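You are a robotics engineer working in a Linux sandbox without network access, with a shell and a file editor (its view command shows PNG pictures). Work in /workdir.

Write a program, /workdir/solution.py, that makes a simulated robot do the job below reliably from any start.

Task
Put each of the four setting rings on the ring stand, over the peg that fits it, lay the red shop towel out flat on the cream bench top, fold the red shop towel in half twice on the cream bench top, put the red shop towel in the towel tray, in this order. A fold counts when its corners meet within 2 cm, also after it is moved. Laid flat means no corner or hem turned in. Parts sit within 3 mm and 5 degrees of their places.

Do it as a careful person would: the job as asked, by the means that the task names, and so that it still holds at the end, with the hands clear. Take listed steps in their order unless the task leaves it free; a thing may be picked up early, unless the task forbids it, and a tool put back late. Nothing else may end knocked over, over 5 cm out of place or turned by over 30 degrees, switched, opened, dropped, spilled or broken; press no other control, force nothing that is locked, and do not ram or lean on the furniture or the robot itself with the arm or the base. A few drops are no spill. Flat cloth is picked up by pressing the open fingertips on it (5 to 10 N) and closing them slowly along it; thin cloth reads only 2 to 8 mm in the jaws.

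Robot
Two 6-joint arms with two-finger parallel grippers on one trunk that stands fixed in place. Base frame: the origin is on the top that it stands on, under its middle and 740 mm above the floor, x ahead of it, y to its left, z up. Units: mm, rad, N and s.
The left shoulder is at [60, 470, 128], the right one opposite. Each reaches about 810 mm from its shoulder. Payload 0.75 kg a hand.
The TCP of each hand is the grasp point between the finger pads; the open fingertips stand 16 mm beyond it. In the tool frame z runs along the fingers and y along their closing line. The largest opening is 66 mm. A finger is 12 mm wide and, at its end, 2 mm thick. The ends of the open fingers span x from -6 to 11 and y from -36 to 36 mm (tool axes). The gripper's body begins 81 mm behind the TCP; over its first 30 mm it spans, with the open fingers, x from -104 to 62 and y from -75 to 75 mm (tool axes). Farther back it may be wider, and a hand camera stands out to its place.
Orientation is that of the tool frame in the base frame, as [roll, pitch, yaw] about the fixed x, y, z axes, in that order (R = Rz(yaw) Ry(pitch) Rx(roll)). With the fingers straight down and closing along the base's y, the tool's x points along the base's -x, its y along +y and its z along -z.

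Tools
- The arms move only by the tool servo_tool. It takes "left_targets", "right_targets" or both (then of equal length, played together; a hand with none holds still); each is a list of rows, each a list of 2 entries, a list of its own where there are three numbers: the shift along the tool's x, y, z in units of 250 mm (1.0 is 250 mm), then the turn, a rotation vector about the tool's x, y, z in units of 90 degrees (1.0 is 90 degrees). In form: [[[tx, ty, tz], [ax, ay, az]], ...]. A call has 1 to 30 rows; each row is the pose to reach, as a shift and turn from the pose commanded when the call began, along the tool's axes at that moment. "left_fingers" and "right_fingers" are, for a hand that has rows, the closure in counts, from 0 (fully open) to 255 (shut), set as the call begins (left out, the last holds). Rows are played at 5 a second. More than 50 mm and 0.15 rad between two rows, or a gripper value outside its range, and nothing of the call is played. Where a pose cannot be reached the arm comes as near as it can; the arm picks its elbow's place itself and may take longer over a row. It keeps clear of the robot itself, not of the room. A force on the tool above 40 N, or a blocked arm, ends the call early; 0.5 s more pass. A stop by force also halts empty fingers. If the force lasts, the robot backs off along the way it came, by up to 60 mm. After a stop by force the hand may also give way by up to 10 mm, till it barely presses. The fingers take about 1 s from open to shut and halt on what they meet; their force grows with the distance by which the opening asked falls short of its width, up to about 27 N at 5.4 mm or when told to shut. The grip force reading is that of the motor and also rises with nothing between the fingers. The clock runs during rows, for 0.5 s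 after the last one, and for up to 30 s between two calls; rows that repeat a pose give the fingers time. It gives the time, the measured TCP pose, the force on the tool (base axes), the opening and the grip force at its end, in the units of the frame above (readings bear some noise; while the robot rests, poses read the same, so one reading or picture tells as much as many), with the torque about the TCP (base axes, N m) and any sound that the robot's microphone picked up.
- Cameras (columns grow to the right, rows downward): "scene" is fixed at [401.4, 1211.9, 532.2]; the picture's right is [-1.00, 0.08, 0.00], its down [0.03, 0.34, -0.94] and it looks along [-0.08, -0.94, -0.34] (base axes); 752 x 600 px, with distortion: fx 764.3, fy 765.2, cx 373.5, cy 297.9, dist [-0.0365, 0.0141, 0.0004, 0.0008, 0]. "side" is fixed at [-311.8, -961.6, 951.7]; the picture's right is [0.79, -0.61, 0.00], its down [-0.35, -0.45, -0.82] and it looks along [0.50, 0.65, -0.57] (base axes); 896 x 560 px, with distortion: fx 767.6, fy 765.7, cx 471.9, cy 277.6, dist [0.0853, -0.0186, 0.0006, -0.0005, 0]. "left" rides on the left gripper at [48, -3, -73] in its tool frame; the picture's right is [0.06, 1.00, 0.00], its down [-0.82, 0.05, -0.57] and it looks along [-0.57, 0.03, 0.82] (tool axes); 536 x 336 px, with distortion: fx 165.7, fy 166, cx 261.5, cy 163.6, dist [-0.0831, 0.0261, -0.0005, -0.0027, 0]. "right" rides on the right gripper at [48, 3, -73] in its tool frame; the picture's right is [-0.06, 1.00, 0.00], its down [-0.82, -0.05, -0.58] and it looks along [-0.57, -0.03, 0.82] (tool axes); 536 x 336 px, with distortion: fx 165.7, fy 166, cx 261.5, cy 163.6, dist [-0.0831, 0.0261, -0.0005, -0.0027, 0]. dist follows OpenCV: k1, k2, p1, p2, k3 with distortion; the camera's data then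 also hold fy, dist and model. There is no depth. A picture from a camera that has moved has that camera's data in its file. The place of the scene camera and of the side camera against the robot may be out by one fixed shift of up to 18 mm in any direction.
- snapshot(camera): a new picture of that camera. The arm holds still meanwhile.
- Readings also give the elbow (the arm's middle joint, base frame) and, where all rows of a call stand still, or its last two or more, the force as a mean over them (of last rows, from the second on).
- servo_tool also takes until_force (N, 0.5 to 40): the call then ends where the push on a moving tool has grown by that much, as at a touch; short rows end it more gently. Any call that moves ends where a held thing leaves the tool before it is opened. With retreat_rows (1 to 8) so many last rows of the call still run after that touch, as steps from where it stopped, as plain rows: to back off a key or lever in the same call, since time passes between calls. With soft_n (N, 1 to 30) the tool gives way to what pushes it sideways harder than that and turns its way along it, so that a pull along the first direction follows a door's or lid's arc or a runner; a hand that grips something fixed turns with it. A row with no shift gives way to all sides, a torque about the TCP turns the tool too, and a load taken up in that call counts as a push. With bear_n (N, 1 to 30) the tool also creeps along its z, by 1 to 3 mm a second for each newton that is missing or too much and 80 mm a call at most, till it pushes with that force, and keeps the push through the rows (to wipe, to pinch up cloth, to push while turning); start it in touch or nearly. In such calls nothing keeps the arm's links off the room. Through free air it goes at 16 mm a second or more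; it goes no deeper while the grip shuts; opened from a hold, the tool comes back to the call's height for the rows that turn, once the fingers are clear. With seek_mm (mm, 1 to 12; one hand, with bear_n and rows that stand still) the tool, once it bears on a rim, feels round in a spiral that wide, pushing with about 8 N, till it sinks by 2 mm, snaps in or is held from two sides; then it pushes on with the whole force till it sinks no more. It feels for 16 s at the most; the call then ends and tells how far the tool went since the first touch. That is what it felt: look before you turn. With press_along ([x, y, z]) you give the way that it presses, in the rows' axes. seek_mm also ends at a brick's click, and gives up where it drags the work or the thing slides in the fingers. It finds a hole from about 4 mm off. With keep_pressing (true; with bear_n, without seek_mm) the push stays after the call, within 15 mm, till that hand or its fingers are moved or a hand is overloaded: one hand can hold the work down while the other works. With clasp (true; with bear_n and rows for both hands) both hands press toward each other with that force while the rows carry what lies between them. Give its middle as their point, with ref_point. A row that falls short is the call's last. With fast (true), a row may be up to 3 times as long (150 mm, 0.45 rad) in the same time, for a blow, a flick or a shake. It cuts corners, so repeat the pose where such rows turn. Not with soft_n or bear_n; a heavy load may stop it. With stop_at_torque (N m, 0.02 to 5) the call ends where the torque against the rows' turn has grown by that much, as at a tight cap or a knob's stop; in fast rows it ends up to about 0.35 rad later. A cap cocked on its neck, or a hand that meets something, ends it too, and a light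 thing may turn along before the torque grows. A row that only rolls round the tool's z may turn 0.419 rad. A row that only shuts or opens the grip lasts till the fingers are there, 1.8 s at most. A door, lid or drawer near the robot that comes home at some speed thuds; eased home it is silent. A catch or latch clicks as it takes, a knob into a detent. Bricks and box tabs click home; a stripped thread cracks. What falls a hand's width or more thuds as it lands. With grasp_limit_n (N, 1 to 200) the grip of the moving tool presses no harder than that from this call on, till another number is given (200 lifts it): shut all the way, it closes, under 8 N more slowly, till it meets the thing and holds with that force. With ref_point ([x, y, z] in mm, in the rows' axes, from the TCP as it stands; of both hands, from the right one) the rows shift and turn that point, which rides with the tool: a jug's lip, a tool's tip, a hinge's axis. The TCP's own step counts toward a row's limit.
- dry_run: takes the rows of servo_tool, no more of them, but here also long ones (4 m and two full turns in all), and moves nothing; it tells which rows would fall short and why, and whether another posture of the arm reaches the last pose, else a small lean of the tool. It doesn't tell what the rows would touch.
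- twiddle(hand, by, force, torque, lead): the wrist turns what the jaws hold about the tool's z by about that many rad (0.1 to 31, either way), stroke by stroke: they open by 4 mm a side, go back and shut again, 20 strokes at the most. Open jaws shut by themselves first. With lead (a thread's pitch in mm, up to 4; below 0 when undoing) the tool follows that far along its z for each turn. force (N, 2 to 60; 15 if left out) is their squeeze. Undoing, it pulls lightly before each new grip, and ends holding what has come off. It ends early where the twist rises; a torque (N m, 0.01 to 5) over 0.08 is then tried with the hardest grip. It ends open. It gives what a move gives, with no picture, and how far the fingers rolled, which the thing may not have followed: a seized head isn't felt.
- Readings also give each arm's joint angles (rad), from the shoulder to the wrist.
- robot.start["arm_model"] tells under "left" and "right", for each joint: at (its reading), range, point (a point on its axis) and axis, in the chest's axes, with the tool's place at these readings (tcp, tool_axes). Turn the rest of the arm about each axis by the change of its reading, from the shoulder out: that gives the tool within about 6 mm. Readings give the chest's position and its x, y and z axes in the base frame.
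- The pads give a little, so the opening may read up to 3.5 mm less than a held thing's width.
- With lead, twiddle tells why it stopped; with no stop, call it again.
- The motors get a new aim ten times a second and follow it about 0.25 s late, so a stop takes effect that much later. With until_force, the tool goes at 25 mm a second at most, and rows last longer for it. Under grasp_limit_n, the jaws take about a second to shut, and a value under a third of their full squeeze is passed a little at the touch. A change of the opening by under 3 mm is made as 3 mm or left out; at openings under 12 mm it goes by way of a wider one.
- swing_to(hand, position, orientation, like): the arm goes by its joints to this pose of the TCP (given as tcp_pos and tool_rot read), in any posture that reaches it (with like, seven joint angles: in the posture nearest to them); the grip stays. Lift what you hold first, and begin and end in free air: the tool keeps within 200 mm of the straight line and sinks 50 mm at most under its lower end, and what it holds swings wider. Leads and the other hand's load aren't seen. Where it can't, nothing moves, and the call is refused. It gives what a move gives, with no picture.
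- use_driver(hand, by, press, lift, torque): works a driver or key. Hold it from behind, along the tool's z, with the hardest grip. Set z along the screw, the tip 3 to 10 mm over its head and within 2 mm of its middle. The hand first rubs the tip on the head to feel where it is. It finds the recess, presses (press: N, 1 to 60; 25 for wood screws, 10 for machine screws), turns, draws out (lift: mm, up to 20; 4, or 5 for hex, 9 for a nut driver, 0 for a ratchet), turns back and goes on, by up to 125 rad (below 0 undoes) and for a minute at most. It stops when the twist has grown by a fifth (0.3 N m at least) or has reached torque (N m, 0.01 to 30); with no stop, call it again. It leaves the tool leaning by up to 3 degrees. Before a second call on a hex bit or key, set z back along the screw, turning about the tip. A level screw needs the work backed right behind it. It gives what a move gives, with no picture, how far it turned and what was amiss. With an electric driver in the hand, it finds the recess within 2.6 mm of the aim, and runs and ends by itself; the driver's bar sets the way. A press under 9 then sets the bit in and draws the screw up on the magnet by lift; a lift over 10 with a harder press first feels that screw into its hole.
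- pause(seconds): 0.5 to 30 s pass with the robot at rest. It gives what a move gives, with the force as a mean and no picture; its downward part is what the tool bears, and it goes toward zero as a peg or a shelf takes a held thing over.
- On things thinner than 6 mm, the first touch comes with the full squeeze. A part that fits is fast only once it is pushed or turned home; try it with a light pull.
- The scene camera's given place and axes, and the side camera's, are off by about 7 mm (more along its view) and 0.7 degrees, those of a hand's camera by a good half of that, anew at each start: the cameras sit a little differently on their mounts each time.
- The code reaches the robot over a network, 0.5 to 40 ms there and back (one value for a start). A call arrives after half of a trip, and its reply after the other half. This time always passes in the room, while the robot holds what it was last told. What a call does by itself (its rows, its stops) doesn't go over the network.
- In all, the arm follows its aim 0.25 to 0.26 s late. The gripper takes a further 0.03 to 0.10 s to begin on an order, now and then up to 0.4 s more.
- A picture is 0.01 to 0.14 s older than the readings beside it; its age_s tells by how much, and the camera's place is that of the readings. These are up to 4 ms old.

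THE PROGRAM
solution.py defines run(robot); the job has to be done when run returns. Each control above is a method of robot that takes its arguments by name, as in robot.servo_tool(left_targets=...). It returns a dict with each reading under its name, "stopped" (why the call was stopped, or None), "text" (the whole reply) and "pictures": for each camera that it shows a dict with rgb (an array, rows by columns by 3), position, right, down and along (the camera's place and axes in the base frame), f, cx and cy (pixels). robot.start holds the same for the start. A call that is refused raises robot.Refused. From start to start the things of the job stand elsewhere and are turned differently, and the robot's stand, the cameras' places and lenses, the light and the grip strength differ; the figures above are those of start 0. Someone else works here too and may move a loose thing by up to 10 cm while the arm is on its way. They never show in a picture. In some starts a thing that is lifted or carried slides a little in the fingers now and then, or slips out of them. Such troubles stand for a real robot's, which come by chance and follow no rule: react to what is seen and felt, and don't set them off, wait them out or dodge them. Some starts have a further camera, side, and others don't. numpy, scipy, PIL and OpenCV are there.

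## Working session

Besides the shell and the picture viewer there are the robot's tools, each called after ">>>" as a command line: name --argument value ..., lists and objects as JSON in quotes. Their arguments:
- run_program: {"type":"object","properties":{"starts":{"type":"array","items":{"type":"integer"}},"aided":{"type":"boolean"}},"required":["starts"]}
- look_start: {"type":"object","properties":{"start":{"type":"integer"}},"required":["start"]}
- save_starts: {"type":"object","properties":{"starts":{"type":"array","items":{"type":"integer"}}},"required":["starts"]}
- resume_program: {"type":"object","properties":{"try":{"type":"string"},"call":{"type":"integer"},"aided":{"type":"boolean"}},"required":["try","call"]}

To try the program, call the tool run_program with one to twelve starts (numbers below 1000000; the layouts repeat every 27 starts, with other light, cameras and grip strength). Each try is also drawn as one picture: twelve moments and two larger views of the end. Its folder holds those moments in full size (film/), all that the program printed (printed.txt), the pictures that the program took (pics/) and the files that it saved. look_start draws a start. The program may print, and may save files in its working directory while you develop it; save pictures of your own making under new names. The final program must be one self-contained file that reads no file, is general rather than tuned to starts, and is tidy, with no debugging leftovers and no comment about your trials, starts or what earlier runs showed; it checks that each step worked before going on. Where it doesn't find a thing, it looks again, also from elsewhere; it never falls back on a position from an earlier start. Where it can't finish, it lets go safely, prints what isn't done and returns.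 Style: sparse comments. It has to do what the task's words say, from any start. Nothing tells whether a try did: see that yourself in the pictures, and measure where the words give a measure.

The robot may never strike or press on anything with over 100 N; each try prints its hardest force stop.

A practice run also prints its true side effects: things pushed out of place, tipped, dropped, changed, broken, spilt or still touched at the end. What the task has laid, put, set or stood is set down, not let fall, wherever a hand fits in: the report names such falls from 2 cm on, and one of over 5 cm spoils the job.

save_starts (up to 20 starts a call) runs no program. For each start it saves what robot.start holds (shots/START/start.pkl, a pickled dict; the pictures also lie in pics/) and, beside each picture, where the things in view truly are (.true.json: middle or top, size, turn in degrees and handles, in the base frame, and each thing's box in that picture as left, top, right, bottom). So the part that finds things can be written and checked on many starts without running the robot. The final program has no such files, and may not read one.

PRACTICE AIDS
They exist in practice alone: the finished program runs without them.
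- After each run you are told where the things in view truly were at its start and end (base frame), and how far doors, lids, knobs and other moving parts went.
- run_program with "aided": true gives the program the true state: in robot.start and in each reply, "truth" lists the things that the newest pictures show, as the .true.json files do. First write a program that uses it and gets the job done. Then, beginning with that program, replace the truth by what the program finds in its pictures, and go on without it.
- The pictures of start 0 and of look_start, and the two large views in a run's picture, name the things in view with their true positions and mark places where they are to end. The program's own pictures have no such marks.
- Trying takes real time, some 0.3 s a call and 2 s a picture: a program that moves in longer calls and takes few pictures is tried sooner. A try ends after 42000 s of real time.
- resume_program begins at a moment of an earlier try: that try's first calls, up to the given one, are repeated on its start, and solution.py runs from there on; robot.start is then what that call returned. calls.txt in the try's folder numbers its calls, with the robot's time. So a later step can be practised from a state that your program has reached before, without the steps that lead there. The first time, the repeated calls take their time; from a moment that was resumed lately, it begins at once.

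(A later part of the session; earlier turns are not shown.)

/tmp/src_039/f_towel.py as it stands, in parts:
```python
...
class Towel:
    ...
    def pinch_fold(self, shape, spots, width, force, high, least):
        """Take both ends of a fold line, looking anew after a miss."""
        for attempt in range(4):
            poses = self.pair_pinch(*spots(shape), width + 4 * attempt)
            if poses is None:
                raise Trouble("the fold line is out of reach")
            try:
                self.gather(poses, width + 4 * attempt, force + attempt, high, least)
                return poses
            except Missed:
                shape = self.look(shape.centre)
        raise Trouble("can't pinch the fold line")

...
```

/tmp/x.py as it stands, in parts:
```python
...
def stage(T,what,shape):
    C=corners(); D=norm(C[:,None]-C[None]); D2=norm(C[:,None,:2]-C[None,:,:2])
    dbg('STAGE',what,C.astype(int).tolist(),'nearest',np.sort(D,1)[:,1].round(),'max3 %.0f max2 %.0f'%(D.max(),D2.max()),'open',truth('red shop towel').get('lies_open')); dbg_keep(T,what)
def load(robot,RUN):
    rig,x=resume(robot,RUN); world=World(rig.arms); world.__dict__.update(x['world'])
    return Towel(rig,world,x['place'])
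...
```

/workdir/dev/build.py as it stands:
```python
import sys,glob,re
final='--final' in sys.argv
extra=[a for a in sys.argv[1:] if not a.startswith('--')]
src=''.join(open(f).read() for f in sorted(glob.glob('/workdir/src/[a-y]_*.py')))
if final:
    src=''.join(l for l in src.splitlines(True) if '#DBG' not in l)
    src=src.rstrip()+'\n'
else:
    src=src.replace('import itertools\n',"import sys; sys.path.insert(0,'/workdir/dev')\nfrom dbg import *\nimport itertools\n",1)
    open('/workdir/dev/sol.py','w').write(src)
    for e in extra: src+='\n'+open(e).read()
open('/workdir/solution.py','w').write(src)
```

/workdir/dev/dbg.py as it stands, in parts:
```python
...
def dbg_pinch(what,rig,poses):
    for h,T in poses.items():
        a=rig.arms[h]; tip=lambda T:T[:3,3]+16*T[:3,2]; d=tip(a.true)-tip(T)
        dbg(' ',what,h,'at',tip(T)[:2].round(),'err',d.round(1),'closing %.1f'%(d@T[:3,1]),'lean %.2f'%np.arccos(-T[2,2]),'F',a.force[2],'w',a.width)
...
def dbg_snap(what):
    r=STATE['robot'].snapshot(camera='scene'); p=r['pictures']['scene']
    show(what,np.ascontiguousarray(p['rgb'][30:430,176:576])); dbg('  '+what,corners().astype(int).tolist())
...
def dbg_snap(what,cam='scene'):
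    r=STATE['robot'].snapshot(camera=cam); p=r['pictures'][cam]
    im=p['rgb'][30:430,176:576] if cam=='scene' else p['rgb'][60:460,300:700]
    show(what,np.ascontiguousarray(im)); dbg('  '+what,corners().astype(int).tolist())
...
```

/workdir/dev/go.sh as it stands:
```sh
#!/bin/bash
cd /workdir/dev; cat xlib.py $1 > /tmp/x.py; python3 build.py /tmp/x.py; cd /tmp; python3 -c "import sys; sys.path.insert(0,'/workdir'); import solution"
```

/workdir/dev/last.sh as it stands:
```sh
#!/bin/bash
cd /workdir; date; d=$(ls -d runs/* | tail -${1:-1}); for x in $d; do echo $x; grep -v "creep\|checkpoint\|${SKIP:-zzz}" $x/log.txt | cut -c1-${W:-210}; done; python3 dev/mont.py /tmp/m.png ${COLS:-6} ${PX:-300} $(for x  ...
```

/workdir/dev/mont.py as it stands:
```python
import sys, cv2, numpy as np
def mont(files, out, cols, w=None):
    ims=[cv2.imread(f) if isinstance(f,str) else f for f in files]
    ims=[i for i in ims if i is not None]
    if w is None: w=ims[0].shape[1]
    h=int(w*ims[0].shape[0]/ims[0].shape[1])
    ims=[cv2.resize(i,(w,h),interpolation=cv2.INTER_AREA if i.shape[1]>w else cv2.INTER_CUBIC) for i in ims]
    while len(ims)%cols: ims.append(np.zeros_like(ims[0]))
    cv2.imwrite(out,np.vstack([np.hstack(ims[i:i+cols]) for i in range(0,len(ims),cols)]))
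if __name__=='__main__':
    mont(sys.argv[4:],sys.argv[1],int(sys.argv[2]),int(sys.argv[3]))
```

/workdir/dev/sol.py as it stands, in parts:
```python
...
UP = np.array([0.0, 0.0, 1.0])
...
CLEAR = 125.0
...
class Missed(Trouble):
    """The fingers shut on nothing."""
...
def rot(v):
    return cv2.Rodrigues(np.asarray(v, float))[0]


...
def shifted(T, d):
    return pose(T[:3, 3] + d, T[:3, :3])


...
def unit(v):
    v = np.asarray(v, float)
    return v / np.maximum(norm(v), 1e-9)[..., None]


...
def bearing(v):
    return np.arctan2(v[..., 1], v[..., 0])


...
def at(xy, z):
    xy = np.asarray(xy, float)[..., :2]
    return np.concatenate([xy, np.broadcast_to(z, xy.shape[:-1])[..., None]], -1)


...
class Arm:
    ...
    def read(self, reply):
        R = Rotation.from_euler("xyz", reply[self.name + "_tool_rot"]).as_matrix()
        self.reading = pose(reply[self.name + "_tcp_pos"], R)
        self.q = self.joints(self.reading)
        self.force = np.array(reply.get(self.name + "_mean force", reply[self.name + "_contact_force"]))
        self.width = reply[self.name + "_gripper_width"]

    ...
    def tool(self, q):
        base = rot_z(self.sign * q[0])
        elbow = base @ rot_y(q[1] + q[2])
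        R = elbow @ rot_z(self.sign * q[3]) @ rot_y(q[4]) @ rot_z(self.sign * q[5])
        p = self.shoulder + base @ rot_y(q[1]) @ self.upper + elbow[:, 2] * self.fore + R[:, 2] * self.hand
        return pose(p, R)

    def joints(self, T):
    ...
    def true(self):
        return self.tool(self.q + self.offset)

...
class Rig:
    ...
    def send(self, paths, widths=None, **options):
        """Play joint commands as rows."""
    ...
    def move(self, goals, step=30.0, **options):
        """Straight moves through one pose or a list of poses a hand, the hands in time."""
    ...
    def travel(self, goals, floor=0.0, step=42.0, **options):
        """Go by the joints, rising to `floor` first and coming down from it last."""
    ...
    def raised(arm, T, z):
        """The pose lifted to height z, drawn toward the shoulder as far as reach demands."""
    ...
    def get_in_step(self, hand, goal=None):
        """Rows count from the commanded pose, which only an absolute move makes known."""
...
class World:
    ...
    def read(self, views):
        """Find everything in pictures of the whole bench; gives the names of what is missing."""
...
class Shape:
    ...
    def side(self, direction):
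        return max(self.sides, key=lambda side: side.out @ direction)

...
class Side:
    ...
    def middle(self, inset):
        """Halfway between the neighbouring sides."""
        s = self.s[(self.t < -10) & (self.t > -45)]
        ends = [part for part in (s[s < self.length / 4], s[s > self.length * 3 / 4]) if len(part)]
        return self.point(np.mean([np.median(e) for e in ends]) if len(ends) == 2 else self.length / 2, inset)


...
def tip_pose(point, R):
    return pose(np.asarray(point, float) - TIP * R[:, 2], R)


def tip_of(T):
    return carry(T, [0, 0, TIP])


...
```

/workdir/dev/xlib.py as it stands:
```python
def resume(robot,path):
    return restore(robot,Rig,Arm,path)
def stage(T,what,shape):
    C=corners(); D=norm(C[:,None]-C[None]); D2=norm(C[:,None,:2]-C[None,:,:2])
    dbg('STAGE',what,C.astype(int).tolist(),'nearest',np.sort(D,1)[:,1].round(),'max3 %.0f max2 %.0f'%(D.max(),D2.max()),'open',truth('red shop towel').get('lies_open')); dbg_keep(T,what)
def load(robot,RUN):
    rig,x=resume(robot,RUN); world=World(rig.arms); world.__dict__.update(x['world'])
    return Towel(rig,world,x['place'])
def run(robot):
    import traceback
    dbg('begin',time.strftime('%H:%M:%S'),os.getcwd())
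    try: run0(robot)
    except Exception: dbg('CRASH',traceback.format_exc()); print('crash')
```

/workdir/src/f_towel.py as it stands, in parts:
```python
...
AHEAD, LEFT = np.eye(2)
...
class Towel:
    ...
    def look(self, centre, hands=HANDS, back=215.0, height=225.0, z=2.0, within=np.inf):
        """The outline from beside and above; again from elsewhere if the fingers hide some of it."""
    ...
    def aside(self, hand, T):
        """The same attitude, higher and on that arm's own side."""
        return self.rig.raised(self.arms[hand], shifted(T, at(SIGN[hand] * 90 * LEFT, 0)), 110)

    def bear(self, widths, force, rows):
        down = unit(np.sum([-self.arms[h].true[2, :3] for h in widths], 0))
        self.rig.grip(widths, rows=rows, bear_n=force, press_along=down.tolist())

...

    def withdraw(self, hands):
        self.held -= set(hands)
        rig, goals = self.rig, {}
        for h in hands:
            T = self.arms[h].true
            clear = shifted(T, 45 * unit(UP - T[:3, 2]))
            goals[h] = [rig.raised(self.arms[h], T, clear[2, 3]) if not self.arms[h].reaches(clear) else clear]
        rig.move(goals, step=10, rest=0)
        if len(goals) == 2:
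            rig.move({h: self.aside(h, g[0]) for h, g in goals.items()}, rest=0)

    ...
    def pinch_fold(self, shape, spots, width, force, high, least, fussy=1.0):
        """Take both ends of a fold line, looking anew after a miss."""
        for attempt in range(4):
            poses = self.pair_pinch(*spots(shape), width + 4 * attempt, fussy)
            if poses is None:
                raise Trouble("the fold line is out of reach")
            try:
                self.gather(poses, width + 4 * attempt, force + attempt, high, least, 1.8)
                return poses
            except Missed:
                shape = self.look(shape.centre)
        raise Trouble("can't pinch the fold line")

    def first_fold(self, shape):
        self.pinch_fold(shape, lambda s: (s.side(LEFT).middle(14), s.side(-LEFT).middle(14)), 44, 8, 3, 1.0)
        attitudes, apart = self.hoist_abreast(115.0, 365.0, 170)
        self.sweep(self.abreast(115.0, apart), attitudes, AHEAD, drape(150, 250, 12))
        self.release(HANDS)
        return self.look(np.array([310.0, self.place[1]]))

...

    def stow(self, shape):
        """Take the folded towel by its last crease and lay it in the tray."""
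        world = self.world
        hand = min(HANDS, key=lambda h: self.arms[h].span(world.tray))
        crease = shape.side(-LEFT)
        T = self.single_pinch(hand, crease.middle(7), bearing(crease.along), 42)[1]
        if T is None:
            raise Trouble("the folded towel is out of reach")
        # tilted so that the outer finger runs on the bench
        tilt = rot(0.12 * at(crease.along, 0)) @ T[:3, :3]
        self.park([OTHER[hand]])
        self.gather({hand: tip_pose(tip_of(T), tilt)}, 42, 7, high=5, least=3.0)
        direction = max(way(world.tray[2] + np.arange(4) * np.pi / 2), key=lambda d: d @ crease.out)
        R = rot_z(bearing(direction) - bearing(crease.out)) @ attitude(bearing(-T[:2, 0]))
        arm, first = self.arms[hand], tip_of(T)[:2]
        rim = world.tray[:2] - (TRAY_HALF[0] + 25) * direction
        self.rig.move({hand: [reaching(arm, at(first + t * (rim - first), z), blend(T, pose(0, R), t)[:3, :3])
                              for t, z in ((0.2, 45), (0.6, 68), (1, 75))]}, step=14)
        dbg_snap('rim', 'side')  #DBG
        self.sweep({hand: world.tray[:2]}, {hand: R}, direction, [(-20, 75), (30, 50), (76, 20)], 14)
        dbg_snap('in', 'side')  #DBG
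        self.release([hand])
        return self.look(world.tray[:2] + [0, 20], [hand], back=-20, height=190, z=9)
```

>>> resume_program --try "039_start22" --call 354 --aided true

```text
start 22: the program ran to its end; ended at 635 s after 91 calls; force stops 0; side effects: none; picture: runs/044_start22/film.png
truly, at the start (base frame, mm): ring stand middle [526.0, 300.0, 21.0], turned -2.0 degrees; tiny setting ring middle [491.0, -150.0, 8.0], turned 160.0 degrees; small setting ring middle [490.0, 10.0, 8.0], turned 19.0 degrees; middle setting ring middle [600.0, -405.0, 8.0], turned 69.0 degrees; large setting ring middle [342.0, -21.0, 8.0], turned -117.0 degrees; red shop towel middle [278.0, 352.0, 21.0], its own corners [[262.0, 347.0, 1.0], [256.0, 238.0, 1.0], [205.0, 307.0, 15.0], [350.0, 415.0, 1.0]], 22% lying open; cream bench top top [335.0, 30.0, 0.0], turned -90.0 degrees; towel tray top [320.0, -320.0, 4.0], turned -90.0 degrees; towel tray middle [320.0, -320.0, 15.0], turned -90.0 degrees
truly, at the end (base frame, mm): ring stand middle [527.0, 299.0, 21.0], turned -2.0 degrees; tiny setting ring middle [435.0, 302.0, 28.0], turned -114.0 degrees; small setting ring middle [487.0, 300.0, 28.0], turned 63.0 degrees; middle setting ring middle [545.0, 299.0, 28.0], turned 175.0 degrees; large setting ring middle [611.0, 296.0, 28.0], turned -74.0 degrees; red shop towel middle [315.0, 46.0, 3.0], its own corners [[276.0, 213.0, 8.0], [209.0, -88.0, 9.0], [211.0, -88.0, 1.0], [286.0, 214.0, 6.0]], 51% lying open; cream bench top top [335.0, 30.0, 0.0], turned -90.0 degrees; towel tray top [320.0, -320.0, 4.0], turned -90.0 degrees; towel tray middle [320.0, -320.0, 15.0], turned -90.0 degrees
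```

```bash
COLS=3 PX=450 /workdir/dev/last.sh
```

```text
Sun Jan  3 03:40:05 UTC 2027
runs/044_start22
[0 0s] begin 03:36:43 /workdir/runs/044_start22
[357 556s] shape area 0.52 len [157, 307, 152, 303] bow [4, 7, 2, 2] corners [[225, 188], [225, -120], [378, -116], [382, 187]] | true [[227, 190, 7], [231, -122, 9], [234, -121, 1], [239, 193, 5]] 0.50 17.00
[395 592s] in left hover [0.8 0.3 3.6] Fy -8.5 pressed [ 3.  -3.3  3.5] cloth seems to shift [ 2.4 -3.6] q 0.55 -> rel y 0.3
[395 592s] in right hover [-0.7 -0.3  4.1] Fy 7.7 pressed [1.1 4.5 3.3] cloth seems to shift [1.6 4.4] q 0.72 -> rel y 0.1
[403 599s] in left hover [-1.1  1.   4.4] Fy -8.0 pressed [ 1.4 -2.1  3.2] cloth seems to shift [ 2.  -2.8] q 0.54 -> rel y 0.7
[403 599s] in right hover [-0.3  0.1  4.3] Fy 7.8 pressed [1.9 5.4 3.2] cloth seems to shift [2.4 5.2] q 0.70 -> rel y 0.2
[411 606s] in left hover [ 0.3 -1.3  4.4] Fy -8.4 pressed [ 2.7 -3.9  3.3] cloth seems to shift [ 2.4 -2.4] q 0.60 -> rel y -1.5
[411 606s] in right hover [ 1.1 -0.4  4.5] Fy 7.7 pressed [2.6 4.5 3.4] cloth seems to shift [0.4 4. ] q 0.60 -> rel y 0.5
[419 613s] out left hover [-0.1  0.6  3.8] Fy 6.8 pressed [ 1.4 -3.8  3.1] cloth seems to shift [ 1.6 -4.4] q 0.62 -> rel y 0.6
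[419 613s] out right hover [-0.4  0.4  4.6] Fy -4.5 pressed [1.7 5.8 3.3] cloth seems to shift [2.  5.2] q 0.68 -> rel y 0.6
[427 621s] out left hover [ 0.  -0.1  3.7] Fy 6.0 pressed [ 2.6 -4.7  3.2] cloth seems to shift [ 2.4 -4.4] q 0.59 -> rel y -0.3
[427 621s] out right hover [0.1 1.  4.2] Fy -6.0 pressed [2.1 7.3 3.2] cloth seems to shift [1.6 6. ] q 0.65 -> rel y 1.3
[435 627s] plain left hover [-0.1  0.4  3.5] Fy -1.9 pressed [ 0.6 -0.3  2.8] cloth seems to shift [ 0.8 -0.8] q 0.59 -> rel y 0.5
[435 627s] plain right hover [ 0.3 -1.6  4.1] Fy 1.2 pressed [1.3 0.5 2.6] cloth seems to shift [0.4 1.6] q 0.68 -> rel y -1.1
[443 633s] plain left hover [0.4 0.7 3.2] Fy 2.4 pressed [ 1.1 -1.   2.8] cloth seems to shift [ 0.8 -1.6] q 0.64 -> rel y 0.6
[443 633s] plain right hover [-1.5 -1.1  5. ] Fy 1.3 pressed [-0.4  1.6  2.6] cloth seems to shift [0.4 2. ] q 0.60 -> rel y -0.4
[445 635s] [[276. 213.   8.]
 [209. -88.   9.]
 [211. -88.   1.]
 [286. 214.   6.]]
```

```bash
cd /workdir && python3 - <<'E'
p='src/f_towel.py'; s=open(p).read()
a=s.index("    def bear(self"); b=s.index("    def withdraw(self")
s=s[:a]+'''    def bear(self, widths, force, rows, slide=np.zeros(3)):
        """Push down while the fingers go to these widths and the hands slide that far."""
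        down = unit(np.sum([-self.arms[h].true[2, :3] for h in widths], 0))
        paths = {h: [arm.joints(shifted(arm.tool(arm.command), min(1, (k + 1) / 3) * slide)) for k in range(rows)]
                 for h, arm in self.arms.items() if h in widths}
        self.rig.send(paths, widths, bear_n=force, press_along=down.tolist())

    def gather(self, poses, width, force, high=3.0, least=1.5, slide=np.zeros(3)):
        """Press the open fingertips on the cloth and shut them along it."""
        rig, opening = self.rig, {h: width for h in poses}
        above = {h: rig.raised(self.arms[h], T, T[2, 3] + high + 40) for h, T in poses.items()}
        if len(poses) == 2:
            rig.travel({h: self.aside(h, T) for h, T in poses.items()}, floor=110, widths=opening, rest=0)
            rig.move({h: [rig.raised(self.arms[h], T, 75), T] for h, T in above.items()}, rest=0)
        else:
            rig.travel(above, floor=CLEAR, widths=opening, rest=0)
        self.held |= set(poses)
        rig.move({h: shifted(T, (high + 1) * UP) for h, T in poses.items()}, step=6, rest=2)
        dbg_pinch('hover', rig, poses)  #DBG
        self.bear(opening, force, 8)
        dbg_pinch('pressed', rig, poses)  #DBG
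        self.bear({h: 0 for h in poses}, force, 6, slide)
        dbg_pinch('shut', rig, poses)  #DBG
        if min(self.arms[h].width for h in poses) < least:
            self.bear(opening, force, 4, -slide)
            self.withdraw(poses)
            raise Missed("the fingers didn't catch the towel")
        for h in poses:
            rig.get_in_step(h, shifted(poses[h], 14 * UP + slide))

'''+s[b:]
s=s.replace("force + attempt, high, least, 1.8)","force + attempt, high, least)")
s=s.replace("lambda s: (s.side(LEFT).middle(14), s.side(-LEFT).middle(14)), 44","lambda s: [s.side(d * LEFT).middle(14) - 3 * AHEAD for d in (1, -1)], 44")
s=s.replace("    def stow(self, shape):","    def stow(self, shape, W=40, inset=12, slide=20, force=7, tip=0.15):")
s=s.replace("crease.middle(7), bearing(crease.along), 42)","crease.middle(inset), bearing(crease.along), W)")
s=s.replace("rot(0.12 * at(crease.along, 0))","rot(tip * at(crease.along, 0))")
s=s.replace("self.gather({hand: tip_pose(tip_of(T), tilt)}, 42, 7, high=5, least=3.0)","self.gather({hand: tip_pose(tip_of(T), tilt)}, W, force, 6, 3.0, at(-slide * crease.out, 0))\n        dbg_snap('pinched')  #DBG")
s=s.replace("return self.look(world.tray[:2] + [0, 20], [hand], back=-20, height=190, z=9)","return self.look(world.tray[:2], [hand], back=0, height=190, z=9)")
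open(p,'w').write(s)
E
cat > dev/x_e5.py <<'E'
def run0(robot):
    T=load(robot,'043_start18/ck_486'); shape=T.look(np.array([312.,-37]),back=195,height=170,z=5)
    shape=T.stow(shape); stage(T,'tray',shape)
E
dev/go.sh x_e5.py
```

```text
(no output)
```

>>> resume_program --try "043_start18" --call 486 --aided true

```text
start 18: the program ran to its end; ended at 782 s after 20 calls; force stops 0; side effects: none; picture: runs/045_start18/film.png
truly, at the start (base frame, mm): ring stand middle [573.0, 352.0, 21.0], turned 25.0 degrees; tiny setting ring middle [565.0, -458.0, 8.0], turned 111.0 degrees; small setting ring middle [625.0, -298.0, 8.0], turned -117.0 degrees; middle setting ring middle [292.0, -130.0, 8.0], turned 80.0 degrees; large setting ring middle [575.0, 195.0, 8.0], turned 143.0 degrees; red shop towel middle [279.0, 414.0, 19.0], its own corners [[271.0, 399.0, 1.0], [239.0, 345.0, 12.0], [203.0, 372.0, 10.0], [316.0, 544.0, 1.0]], 22% lying open; cream bench top top [335.0, 30.0, 0.0], turned -90.0 degrees; towel tray top [320.0, -320.0, 4.0], turned -90.0 degrees; towel tray middle [320.0, -320.0, 15.0], turned -90.0 degrees
truly, at the end (base frame, mm): ring stand middle [577.0, 351.0, 21.0], turned 25.0 degrees; tiny setting ring middle [494.0, 312.0, 28.0], turned -145.0 degrees; small setting ring middle [540.0, 334.0, 28.0], turned -30.0 degrees; middle setting ring middle [593.0, 359.0, 28.0], turned 143.0 degrees; large setting ring middle [653.0, 387.0, 28.0], turned -153.0 degrees; red shop towel middle [318.0, -335.0, 8.0], its own corners [[232.0, -278.0, 11.0], [245.0, -257.0, 5.0], [246.0, -255.0, 7.0], [249.0, -252.0, 10.0]], 27% lying open; cream bench top top [335.0, 30.0, 0.0], turned -90.0 degrees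; towel tray top [320.0, -320.0, 4.0], turned -90.0 degrees; towel tray middle [320.0, -320.0, 15.0], turned -90.0 degrees
```

```bash
/workdir/dev/last.sh
```

```text
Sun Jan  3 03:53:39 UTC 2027
runs/045_start18
[0 0s] begin 03:52:26 /workdir/runs/045_start18
[489 750s] shape area 0.26 len [155, 156, 146, 155] bow [3, 2, 1, 3] corners [[222, -103], [378, -120], [400, 25], [247, 50]] | true [[247, 45, 7], [244, 40, 1], [248, 47, 3], [253, 51, 5]] 0.26 17.00
[492 761s]   hover right at [ 302. -102.] err [-1.6 -0.4  7.1] closing 0.5 lean 0.15 F 2.15 w 40.00
[493 763s]   pressed right at [ 302. -102.] err [-1.5 -0.6  2.8] closing -0.4 lean 0.15 F 9.72 w 39.60
[494 765s]   shut right at [ 302. -102.] err [ 1.7 18.2  2.8] closing 18.5 lean 0.15 F 8.53 w 7.80
[496 766s]   pinched [[234, 40, 7], [240, 52, 1], [244, 59, 3], [249, 63, 5]]
[498 768s]   rim [[230, -101, 6], [235, -90, 1], [237, -82, 3], [241, -77, 5]]
[500 772s]   in [[233, -278, 11], [245, -257, 5], [246, -255, 7], [249, -253, 10]]
[504 780s] shape area 0.27 len [159, 152, 155, 151] bow [15, 2, 1, 3] corners [[242, -413], [394, -415], [395, -260], [244, -254]] | true [[232, -278, 11], [245, -257, 5], [246, -255, 7], [249, -252, 10]] 0.27 
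[506 782s] shape area 0.27 len [158, 151, 155, 150] bow [15, 2, 1, 3] corners [[243, -412], [394, -415], [395, -260], [244, -253]] | true [[232, -278, 11], [245, -257, 5], [246, -255, 7], [249, -252, 10]] 0.27 
[506 782s] STAGE tray [[232, -278, 11], [245, -257, 5], [246, -255, 7], [249, -252, 10]] nearest [25.  3.  3.  5.] max3 31 max2 31 open 0.27
```

```bash
cd /workdir && ls && wc -l src/*.py dev/*.py && cat src/f_towel.py
```

```text
dev
pics
runs
shots
solution.py
src
start0
   537 src/a_core.py
   116 src/b_calib.py
   317 src/c_scene.py
   341 src/d_rings.py
   140 src/e_shape.py
   407 src/f_towel.py
    14 dev/batch.py
    12 dev/build.py
    91 dev/dbg.py
    38 dev/fit.py
    27 dev/fit2.py
    26 dev/lay.py
    13 dev/layouts.py
    51 dev/lib.py
    11 dev/mont.py
    35 dev/off.py
    19 dev/pinches.py
    21 dev/play.py
    33 dev/play2.py
    93 dev/sfm.py
  1860 dev/sol.py
    11 dev/t1.py
    14 dev/t10.py
    15 dev/t11.py
    21 dev/t12.py
    16 dev/t13.py
    12 dev/t2.py
    14 dev/t3.py
    21 dev/t4.py
    25 dev/t5.py
    41 dev/t6.py
    30 dev/t7.py
    12 dev/t8.py
    10 dev/t9.py
    19 dev/trace.py
    29 dev/vis.py
     7 dev/x_c1.py
    19 dev/x_c10.py
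    25 dev/x_c11.py
     8 dev/x_c12.py
    11 dev/x_c2.py
    10 dev/x_c3.py
     8 dev/x_c4.py
    17 dev/x_c5.py
    17 dev/x_c6.py
     7 dev/x_c7.py
    17 dev/x_c8.py
    21 dev/x_c9.py
    16 dev/x_cal.py
    23 dev/x_e1.py
    24 dev/x_e2.py
     5 dev/x_e3.py
    26 dev/x_e4.py
     3 dev/x_e5.py
    18 dev/x_f1.py
    14 dev/x_f2.py
    19 dev/x_f3.py
     4 dev/x_f4.py
    19 dev/x_f5.py
    12 dev/x_f6.py
    13 dev/x_r1.py
     9 dev/x_r2.py
     9 dev/x_set.py
    31 dev/x_t1.py
    28 dev/x_tmp.py
    13 dev/xlib.py
   132 dev/xlib_old.py
  5077 total
# ---------------------------------------------------------------- the towel

AHEAD, LEFT = np.eye(2)
SIGN = {"left": 1.0, "right": -1.0}
OTHER = {"left": "right", "right": "left"}
FACING = {h: -SIGN[h] * np.pi / 2 for h in HANDS}
EAR = 48.0
NEAR, FAR = 110.0, 520.0
ROUNDS = 7


class Towel:
    """Spreads the towel by its corners, then folds it by lifting each fold line and laying it down."""

    def __init__(self, rig, world, place):
        self.rig, self.world, self.arms = rig, world, rig.arms
        self.place = place
        self.held = set()

    # ---- looking

    def look(self, centre, hands=HANDS, back=215.0, height=225.0, z=2.0, within=np.inf):
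        """The outline from beside and above; again from elsewhere if the fingers hide some of it."""
        views, x = [], centre[0]
        for _ in range(3):
            goals = {}
            for h in hands:
                point = np.array([np.clip(x, 150, 480), np.clip(centre[1] + SIGN[h] * back, -600, 600)])
                heading = FACING[h] if SIGN[h] * point[1] < 330 else self.arms[h].outward(centre)
                goals[h] = reaching(self.arms[h], at(point, height), attitude(heading, -0.45))
            self.rig.travel(goals, floor=CLEAR, widths={h: OPEN for h in hands})
            views += [self.rig.look(h) for h in hands]
            shape = Shape(views, self.world, z)
            hidden = shape.hidden[shape.hidden[:, 0] < within, 0]
            if len(hidden) < 3:
                break
            x += 0.6 * (hidden[np.abs(hidden - x).argmax()] - x)
        return shape

    def search(self):
        self.park(HANDS)
        try:
            return Shape(survey(self.rig), self.world, 10.0)
        except Lost:
            return Shape(survey(self.rig, rise=-40), self.world, 10.0)

    def find(self, centre):
        """Look where the towel should be, or else everywhere."""
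        try:
            shape = self.look(centre)
            return shape if len(shape.hidden) < 40 else self.search()
        except Lost:
            return self.search()

    def park(self, hands):
        self.rig.travel({h: self.arms[h].rest for h in hands}, floor=CLEAR, rest=0)

    # ---- taking hold and letting go

    def room(self, T, width):
        return self.world.gap(carry(T, hand_points(width)), ["towel"]).min()

    def can_pinch(self, hand, T, width, other=None):
        return (self.arms[hand].reaches(T, 588) and self.room(T, width) > 7
                and (other is None or hand_gap(T, other) > 15))

    def single_pinch(self, hand, point, heading, width, turns=(0.0,)):
        """The most upright pose at that point with both fingertips level, and its cost."""
        arm, other = self.arms[hand], self.arms[OTHER[hand]].true if self.held else None
        options = [(2 * abs(lean) + abs(turn) + 0.15 * abs(wrap(heading + turn + flip - arm.outward(point))),
                    heading + turn + flip, lean)
                   for turn in turns for flip in (0, np.pi) for lean in (0, 0.12, -0.12, 0.25, -0.25, 0.4, 0.55, 0.7)]
        for cost, turned, lean in sorted(options):
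            T = tip_pose(at(point, 0), attitude(turned, lean))
            if self.can_pinch(hand, T, width, other):
                return cost, T
        return np.inf, None

    def pair_pinch(self, a, b, width, fussy=1.0):
        """Poses for both hands at two points, closing across the line between them; `fussy` keeps the first upright."""
        options = []
        for points in ({"left": a, "right": b}, {"left": b, "right": a}):
            line = unit(points["right"] - points["left"])
            if line[1] > 0.45:
                continue
            choices = {}
            for h in HANDS:
                poses = [((fussy if points[h] is a else 1) * (abs(lean) + 3 * lean ** 2) + 0.2 * flip / np.pi,
                          tip_pose(at(points[h], 0), attitude(bearing(SIGN[h] * line) + flip, lean)))
                         for flip in (0, np.pi) for lean in (0, 0.1, -0.1, 0.2, -0.2, 0.3, -0.3, 0.4, -0.4, 0.5, 0.6)]
                choices[h] = [(cost + 0.01 * max(self.arms[h].stretch(T) - 570, 0), T)
                              for cost, T in poses if self.can_pinch(h, T, width)]
            options += [(c + d, A, B) for c, A in choices["left"] for d, B in choices["right"]]
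        for _, A, B in sorted(options, key=lambda option: option[0]):
            if hand_gap(A, B) > 18:
                return {"left": A, "right": B}
        return None

    def aside(self, hand, T):
        """The same attitude, higher and on that arm's own side."""
        return self.rig.raised(self.arms[hand], shifted(T, at(SIGN[hand] * 90 * LEFT, 0)), 110)

    def bear(self, widths, force, rows, slide=np.zeros(3)):
        """Push down while the fingers go to these widths and the hands slide that far."""
        down = unit(np.sum([-self.arms[h].true[2, :3] for h in widths], 0))
        paths = {h: [arm.joints(shifted(arm.tool(arm.command), min(1, (k + 1) / 3) * slide)) for k in range(rows)]
                 for h, arm in self.arms.items() if h in widths}
        self.rig.send(paths, widths, bear_n=force, press_along=down.tolist())

    def gather(self, poses, width, force, high=3.0, least=1.5, slide=np.zeros(3)):
        """Press the open fingertips on the cloth and shut them along it."""
        rig, opening = self.rig, {h: width for h in poses}
        above = {h: rig.raised(self.arms[h], T, T[2, 3] + high + 40) for h, T in poses.items()}
        if len(poses) == 2:
            rig.travel({h: self.aside(h, T) for h, T in poses.items()}, floor=110, widths=opening, rest=0)
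            rig.move({h: [rig.raised(self.arms[h], T, 75), T] for h, T in above.items()}, rest=0)
        else:
            rig.travel(above, floor=CLEAR, widths=opening, rest=0)
        self.held |= set(poses)
        rig.move({h: shifted(T, (high + 1) * UP) for h, T in poses.items()}, step=6, rest=2)
        dbg_pinch('hover', rig, poses)  #DBG
        self.bear(opening, force, 8)
        dbg_pinch('pressed', rig, poses)  #DBG
        self.bear({h: 0 for h in poses}, force, 6, slide)
        dbg_pinch('shut', rig, poses)  #DBG
        if min(self.arms[h].width for h in poses) < least:
            self.bear(opening, force, 4, -slide)
            self.withdraw(poses)
            raise Missed("the fingers didn't catch the towel")
        for h in poses:
            rig.get_in_step(h, shifted(poses[h], 14 * UP + slide))

    def withdraw(self, hands):
        self.held -= set(hands)
        rig, goals = self.rig, {}
        for h in hands:
            T = self.arms[h].true
            clear = shifted(T, 45 * unit(UP - T[:3, 2]))
            goals[h] = [rig.raised(self.arms[h], T, clear[2, 3]) if not self.arms[h].reaches(clear) else clear]
        rig.move(goals, step=10, rest=0)
        if len(goals) == 2:
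            rig.move({h: self.aside(h, g[0]) for h, g in goals.items()}, rest=0)

    def release(self, hands, width=24.0):
        self.rig.grip({h: width for h in hands}, rows=4)
        self.withdraw(hands)

    def lowest(self, hand, xy, R):
        """How far down the fingertips can go there."""
        return next((z for z in (14.0, 35.0) if self.room(reaching(self.arms[hand], at(xy, z), R), 40) > 12), 58.0)

    def let_go(self):
        """After trouble: lower what is still held and open both hands."""
        hands, goals = sorted(self.held), {}
        for h in hands:
            arm, point = self.arms[h], tip_of(self.arms[h].true)
            R = attitude(bearing(-arm.true[:2, 0]))
            goals[h] = reaching(arm, at(point, min(point[2], self.lowest(h, point, R))), R)
        for step in (lambda: self.rig.move(goals, step=20), lambda: self.release(hands, 40)) if hands else ():
            try:
                step()
            except Trouble as trouble:
                dbg('TROUBLE in let_go', trouble)  #DBG
                self.rig.pause()
        self.held = set()

    def sweep(self, origins, attitudes, direction, path, step=20.0):
        """Carry the hands in step through distances along a direction and heights."""
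        path = list(path)
        self.rig.move({h: [reaching(self.arms[h], at(p + s * direction, z), attitudes[h]) for s, z in path]
                       for h, p in origins.items()}, step=step)

    def abreast(self, x, apart):
        return {h: np.array([x, self.place[1] + SIGN[h] * apart / 2]) for h in HANDS}

    def lift_route(self, hand, point, height, turn=0.0, R=None):
        """Up and over to a point, turning by that much about the vertical and ending in attitude R."""
        arm = self.arms[hand]
        start, unturned = tip_of(arm.true), arm.true if R is None else pose(0, rot_z(-turn) @ R)
        return [reaching(arm, at(start[:2] + t * (point - start[:2]), max(start[2], share * height)),
                         rot_z(t * turn) @ blend(arm.true, unturned, t)[:3, :3])
                for t, share in ((0.02, 0.25), (0.15, 0.55), (0.3, 0.75), (0.45, 0.87), (0.6, 0.94), (0.8, 0.98), (1, 1))]

    def hoist(self, starts, ends, turn, height):
        """Lift toward the starts, turning the hands as nearly by `turn` as the way on to the ends allows."""
        choices = {h: [] for h in starts}
        for h, off, lean in itertools.product(starts, np.arange(-21, 22) * 0.3, (0.0, 0.3, 0.55)):
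            arm = self.arms[h]
            if abs(turn + off) > 4.8:
                continue
            R = attitude(bearing(-arm.true[:2, 0]) + turn + off, lean, FACING[h])
            route = self.lift_route(h, starts[h], height, turn + off, R)
            route += [reaching(arm, at(starts[h] + t * (ends[h] - starts[h]), z), R) for t, z in ((0.5, height / 2), (1, 58))]
            if arm.can_follow([arm.true] + route[1:]) and min(self.room(T, 10) for T in route[1:]) > 8:
                twist = abs(off) if len(starts) == 2 else abs(wrap(off)) + 0.05 * abs(turn + off)
                choices[h].append((twist + lean, R, route))
        for choice in sorted(itertools.product(*choices.values()), key=lambda c: sum(hand[0] for hand in c))[:400]:
            costs, attitudes, routes = zip(*choice)
            if len(routes) == 1 or min(map(hand_gap, *routes)) > 12:
                dbg('  hoist', turn, np.array(costs))  #DBG
                self.rig.move({h: route[:-2] for h, route in zip(starts, routes)}, step=25)
                return dict(zip(starts, attitudes))
        raise Trouble("no room to lift the towel")

    def between(self):
        return tip_of(self.arms["left"].true) - tip_of(self.arms["right"].true)

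    def hoist_abreast(self, start, end, height):
        """Lift with both hands, the line between them along y; gives their attitudes and their distance."""
        apart, turn = norm(self.between()), wrap(np.pi / 2 - bearing(self.between()))
        return self.hoist(self.abreast(start, apart), self.abreast(end, apart), turn, height), apart

    def stretch(self):
        """Draw the hands apart until the towel is taut between them."""
        for _ in range(8):
            before = norm(self.between())
            if before > 300:
                break
            self.rig.move({h: shifted(arm.true, at(12 * SIGN[h] * LEFT, 0)) for h, arm in self.arms.items()}, step=6)
            dbg('  stretch', '-', before, norm(self.between()), [a.force for a in self.arms.values()])  #DBG
            if norm(self.between()) - before < 14:
                break
        return norm(self.between()) - 6

    def smooth_off(self, width):
        """Let go by opening on the bench, which flattens the pinch."""
        self.bear({h: 0 for h in HANDS}, 5, 5)
        self.bear({h: width + 2 for h in HANDS}, 5, 5)
        self.release(HANDS, width + 2)

    # ---- spreading

    def tip_grips(self, hand, shape, tip, attempt, toward=None):
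        """Ways to pinch the hem beside a tip; after two misses, with one finger on the bench."""
        for turn, (extra, ear) in itertools.product((1, -1), enumerate((EAR, 70, 100))):
            width = 44 + 10 * (attempt % 2)
            depth, spot, out = shape.beside(tip, turn, ear + width / 2 - 22, width)
            if attempt < 2:
                cost, T = self.single_pinch(hand, spot, bearing(out), width, (0.0, 0.25, -0.25))
            else:
                cost, T = self.single_pinch(hand, spot + 6 * out, bearing(across(out)), width, (0.0, 0.4, -0.4))
            cost += 1.5 * extra + 0.2 * max(9 - depth, 0) + (0 if toward is None else 0.015 * norm(spot - toward))
            if T is not None:
                yield cost, hand, T, width, out

    def take(self, grips):
        """Pinch in the best of these ways; gives the hand and the way out of the cloth there."""
        grips = list(grips)
        if not grips:
            raise Trouble("the towel is out of reach")
        _, hand, T, width, out = min(grips, key=lambda grip: grip[0])
        if not self.held:
            self.park([OTHER[hand]])
        self.gather({hand: T}, width, 8, high=6)
        return hand, out

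    def take_outermost(self, shape, attempt):
        tips = [shape.extreme(direction) for direction in compass(12)]
        return self.take((cost - 0.04 * norm(tip - shape.centre), *grip)
                         for tip in tips for h in HANDS for cost, *grip in self.tip_grips(h, shape, tip, attempt))

    def lay_out(self, attitudes, ends, path):
        low = max(self.lowest(h, ends[h], attitudes[h]) for h in ends)
        self.sweep(ends, attitudes, AHEAD, path + [(-20, max(low, 40)), (0, low)], 25)

    def trail(self, hand, out):
        """Let the towel hang from one hand and draw it out along the bench, so that a corner comes last."""
        start, end = [{hand: self.abreast(x, 90.0)[hand]} for x in (NEAR, FAR)]
        attitudes = self.hoist(start, end, -bearing(out), 430)
        dbg_snap('hang1')  #DBG
        self.lay_out(attitudes, end, [(-330, 360), (-220, 215), (-100, 105)])

    def unfurl(self, shape, attempt):
        """Hang the towel by two opposite corners and lay it down again, its hems trailing."""
        holder, out = self.take_outermost(shape, attempt)
        self.trail(holder, out)
        free = OTHER[holder]
        for attempt in range(4):
            shape = self.look(self.place + [60, 0], [free], 190, within=FAR - 130)
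            try:
                self.take(self.tip_grips(free, shape, shape.extreme(-AHEAD), attempt, self.arms[holder].true[:2, 3]))
                break
            except Missed:
                if attempt == 3:
                    raise
        attitudes, _ = self.hoist_abreast(NEAR, 470.0, 320)
        apart = self.stretch()
        dbg_snap('hang2')  #DBG
        self.lay_out(attitudes, self.abreast(470.0, apart), [(-340, 295), (-230, 205), (-110, 110)])
        self.release(HANDS, 40)

    def hem_grips(self, shape, leading, width, inset, ear):
        """Poses near both ends of what looks most like a hem, and its way out."""
        def merit(hem):
            return min(hem.length, SIDE) - 3 * hem.bow - 50 * max(hem.out @ leading, 0) + 8 * hem.out[0]

        for hem in sorted(shape.straights(), key=merit, reverse=True):
            spots = np.array([hem.point(s, inset) for s in np.linspace(ear, hem.length - ear, 80)])
            spots = spots[shape.depth(spots - width / 2 * hem.out) > 12]
            poses = self.pair_pinch(spots[0], spots[-1], width) if len(spots) > 50 else None
            dbg('  hem', hem.start, 'length', hem.length, 'bow', hem.bow, 'out', hem.out, merit(hem), poses is not None)  #DBG
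            if poses is not None:
                return poses, hem.out
        return None, None

    def lay_by_hem(self, poses, out, width, inset):
        """Lift the towel by one hem and draw it out with that hem first; gives the way it went."""
        self.gather(poses, width, 8)
        direction = AHEAD * np.sign(across(out) @ self.between()[:2])
        start, end = (90.0, 480.0) if direction[0] > 0 else (500.0, 130.0)
        length, travel = SIDE - inset - 15, abs(end - start)
        attitudes, apart = self.hoist_abreast(start, end, length + 45)
        dbg_snap('hang3')  #DBG
        path = [(5, length + 10), (50, length - 20), (110, length - 55), (travel - 20, 22), (travel, 9)]
        self.sweep(self.abreast(start, apart), attitudes, direction, path)
        self.smooth_off(width)
        return direction

    def spread(self, shape):
        """Gives the towel's outline once it lies flat."""
        leading, centre, misses, stalls, best = np.zeros(2), shape.centre, 0, 0, 0.0
        for attempt in range(ROUNDS):
            dbg('spread', attempt, 'area', shape.area, shape.measure())  #DBG
            if shape.is_flat() and abs(shape.side(AHEAD).out[1]) < 0.35:
                return shape
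            stalls, best = (0, shape.area) if shape.area > min(best + 0.04, 0.8) else (stalls + 1, best)
            width = 38 + 6 * min(misses, 2)
            inset = width / 2 + (4 if shape.area > 0.75 else 12)
            poses, out = None, None
            if shape.area > 0.4 and stalls < 2:
                poses, out = self.hem_grips(shape, leading, width, inset, 20 + 7 * (misses % 3))
            try:
                if poses is not None:
                    leading = self.lay_by_hem(poses, out, width, inset)
                    centre = self.place + [25 + 50 * leading[0], 0]
                else:
                    self.unfurl(shape, misses)
                    leading, centre, best = AHEAD, self.place + [100, 0], 0.0
                misses = 0
            except Trouble as trouble:
                dbg('TROUBLE', trouble)  #DBG
                misses += isinstance(trouble, Missed)
                stalls -= isinstance(trouble, Missed) and misses < 3
                centre = np.mean([self.arms[h].true[:2, 3] for h in self.held], 0) if self.held else shape.centre
                self.let_go()
            dbg_keep(self, 'spread')  #DBG
            shape = self.find(centre)
        raise Trouble("the towel doesn't lie flat")

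    # ---- folding

    def pinch_fold(self, shape, spots, width, force, high, least, fussy=1.0):
        """Take both ends of a fold line, looking anew after a miss."""
        for attempt in range(4):
            poses = self.pair_pinch(*spots(shape), width + 4 * attempt, fussy)
            if poses is None:
                raise Trouble("the fold line is out of reach")
            try:
                self.gather(poses, width + 4 * attempt, force + attempt, high, least)
                return poses
            except Missed:
                shape = self.look(shape.centre)
        raise Trouble("can't pinch the fold line")

    def first_fold(self, shape):
        self.pinch_fold(shape, lambda s: [s.side(d * LEFT).middle(14) - 3 * AHEAD for d in (1, -1)], 44, 8, 3, 1.0)
        attitudes, apart = self.hoist_abreast(115.0, 365.0, 170)
        self.sweep(self.abreast(115.0, apart), attitudes, AHEAD, drape(150, 250, 12))
        self.release(HANDS)
        return self.look(np.array([310.0, self.place[1]]))

    def second_fold(self, shape):
        poses = self.pinch_fold(shape, lambda s: (s.side(-AHEAD).middle(18), s.side(AHEAD).middle(12)), 50, 10, 4, 1.5, 5.0)
        attitudes = {h: T[:3, :3] for h, T in poses.items()}
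        line = unit(tip_of(poses["left"]) - tip_of(poses["right"]))[:2]
        direction = -across(line) * np.sign(line[0])
        starts = {h: tip_of(T)[:2] - 105 * direction for h, T in poses.items()}
        self.rig.move({h: self.lift_route(h, starts[h], 170) for h in HANDS}, step=25)
        dbg_snap('hang5', 'side')  #DBG
        self.sweep(starts, attitudes, direction, drape(147, 225, 14))
        self.release(HANDS)
        return self.look(shape.centre + 65 * direction, back=195, height=170, z=5)

    def stow(self, shape, W=40, inset=12, slide=20, force=7, tip=0.15):
        """Take the folded towel by its last crease and lay it in the tray."""
        world = self.world
        hand = min(HANDS, key=lambda h: self.arms[h].span(world.tray))
        crease = shape.side(-LEFT)
        T = self.single_pinch(hand, crease.middle(inset), bearing(crease.along), W)[1]
        if T is None:
            raise Trouble("the folded towel is out of reach")
        # tilted so that the outer finger runs on the bench
        tilt = rot(tip * at(crease.along, 0)) @ T[:3, :3]
        self.park([OTHER[hand]])
        self.gather({hand: tip_pose(tip_of(T), tilt)}, W, force, 6, 3.0, at(-slide * crease.out, 0))
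        dbg_snap('pinched')  #DBG
        direction = max(way(world.tray[2] + np.arange(4) * np.pi / 2), key=lambda d: d @ crease.out)
        R = rot_z(bearing(direction) - bearing(crease.out)) @ attitude(bearing(-T[:2, 0]))
        arm, first = self.arms[hand], tip_of(T)[:2]
        rim = world.tray[:2] - (TRAY_HALF[0] + 25) * direction
        self.rig.move({hand: [reaching(arm, at(first + t * (rim - first), z), blend(T, pose(0, R), t)[:3, :3])
                              for t, z in ((0.2, 45), (0.6, 68), (1, 75))]}, step=14)
        dbg_snap('rim', 'side')  #DBG
        self.sweep({hand: world.tray[:2]}, {hand: R}, direction, [(-20, 75), (30, 50), (76, 20)], 14)
        dbg_snap('in', 'side')  #DBG
        self.release([hand])
        return self.look(world.tray[:2], [hand], back=0, height=190, z=9)
```

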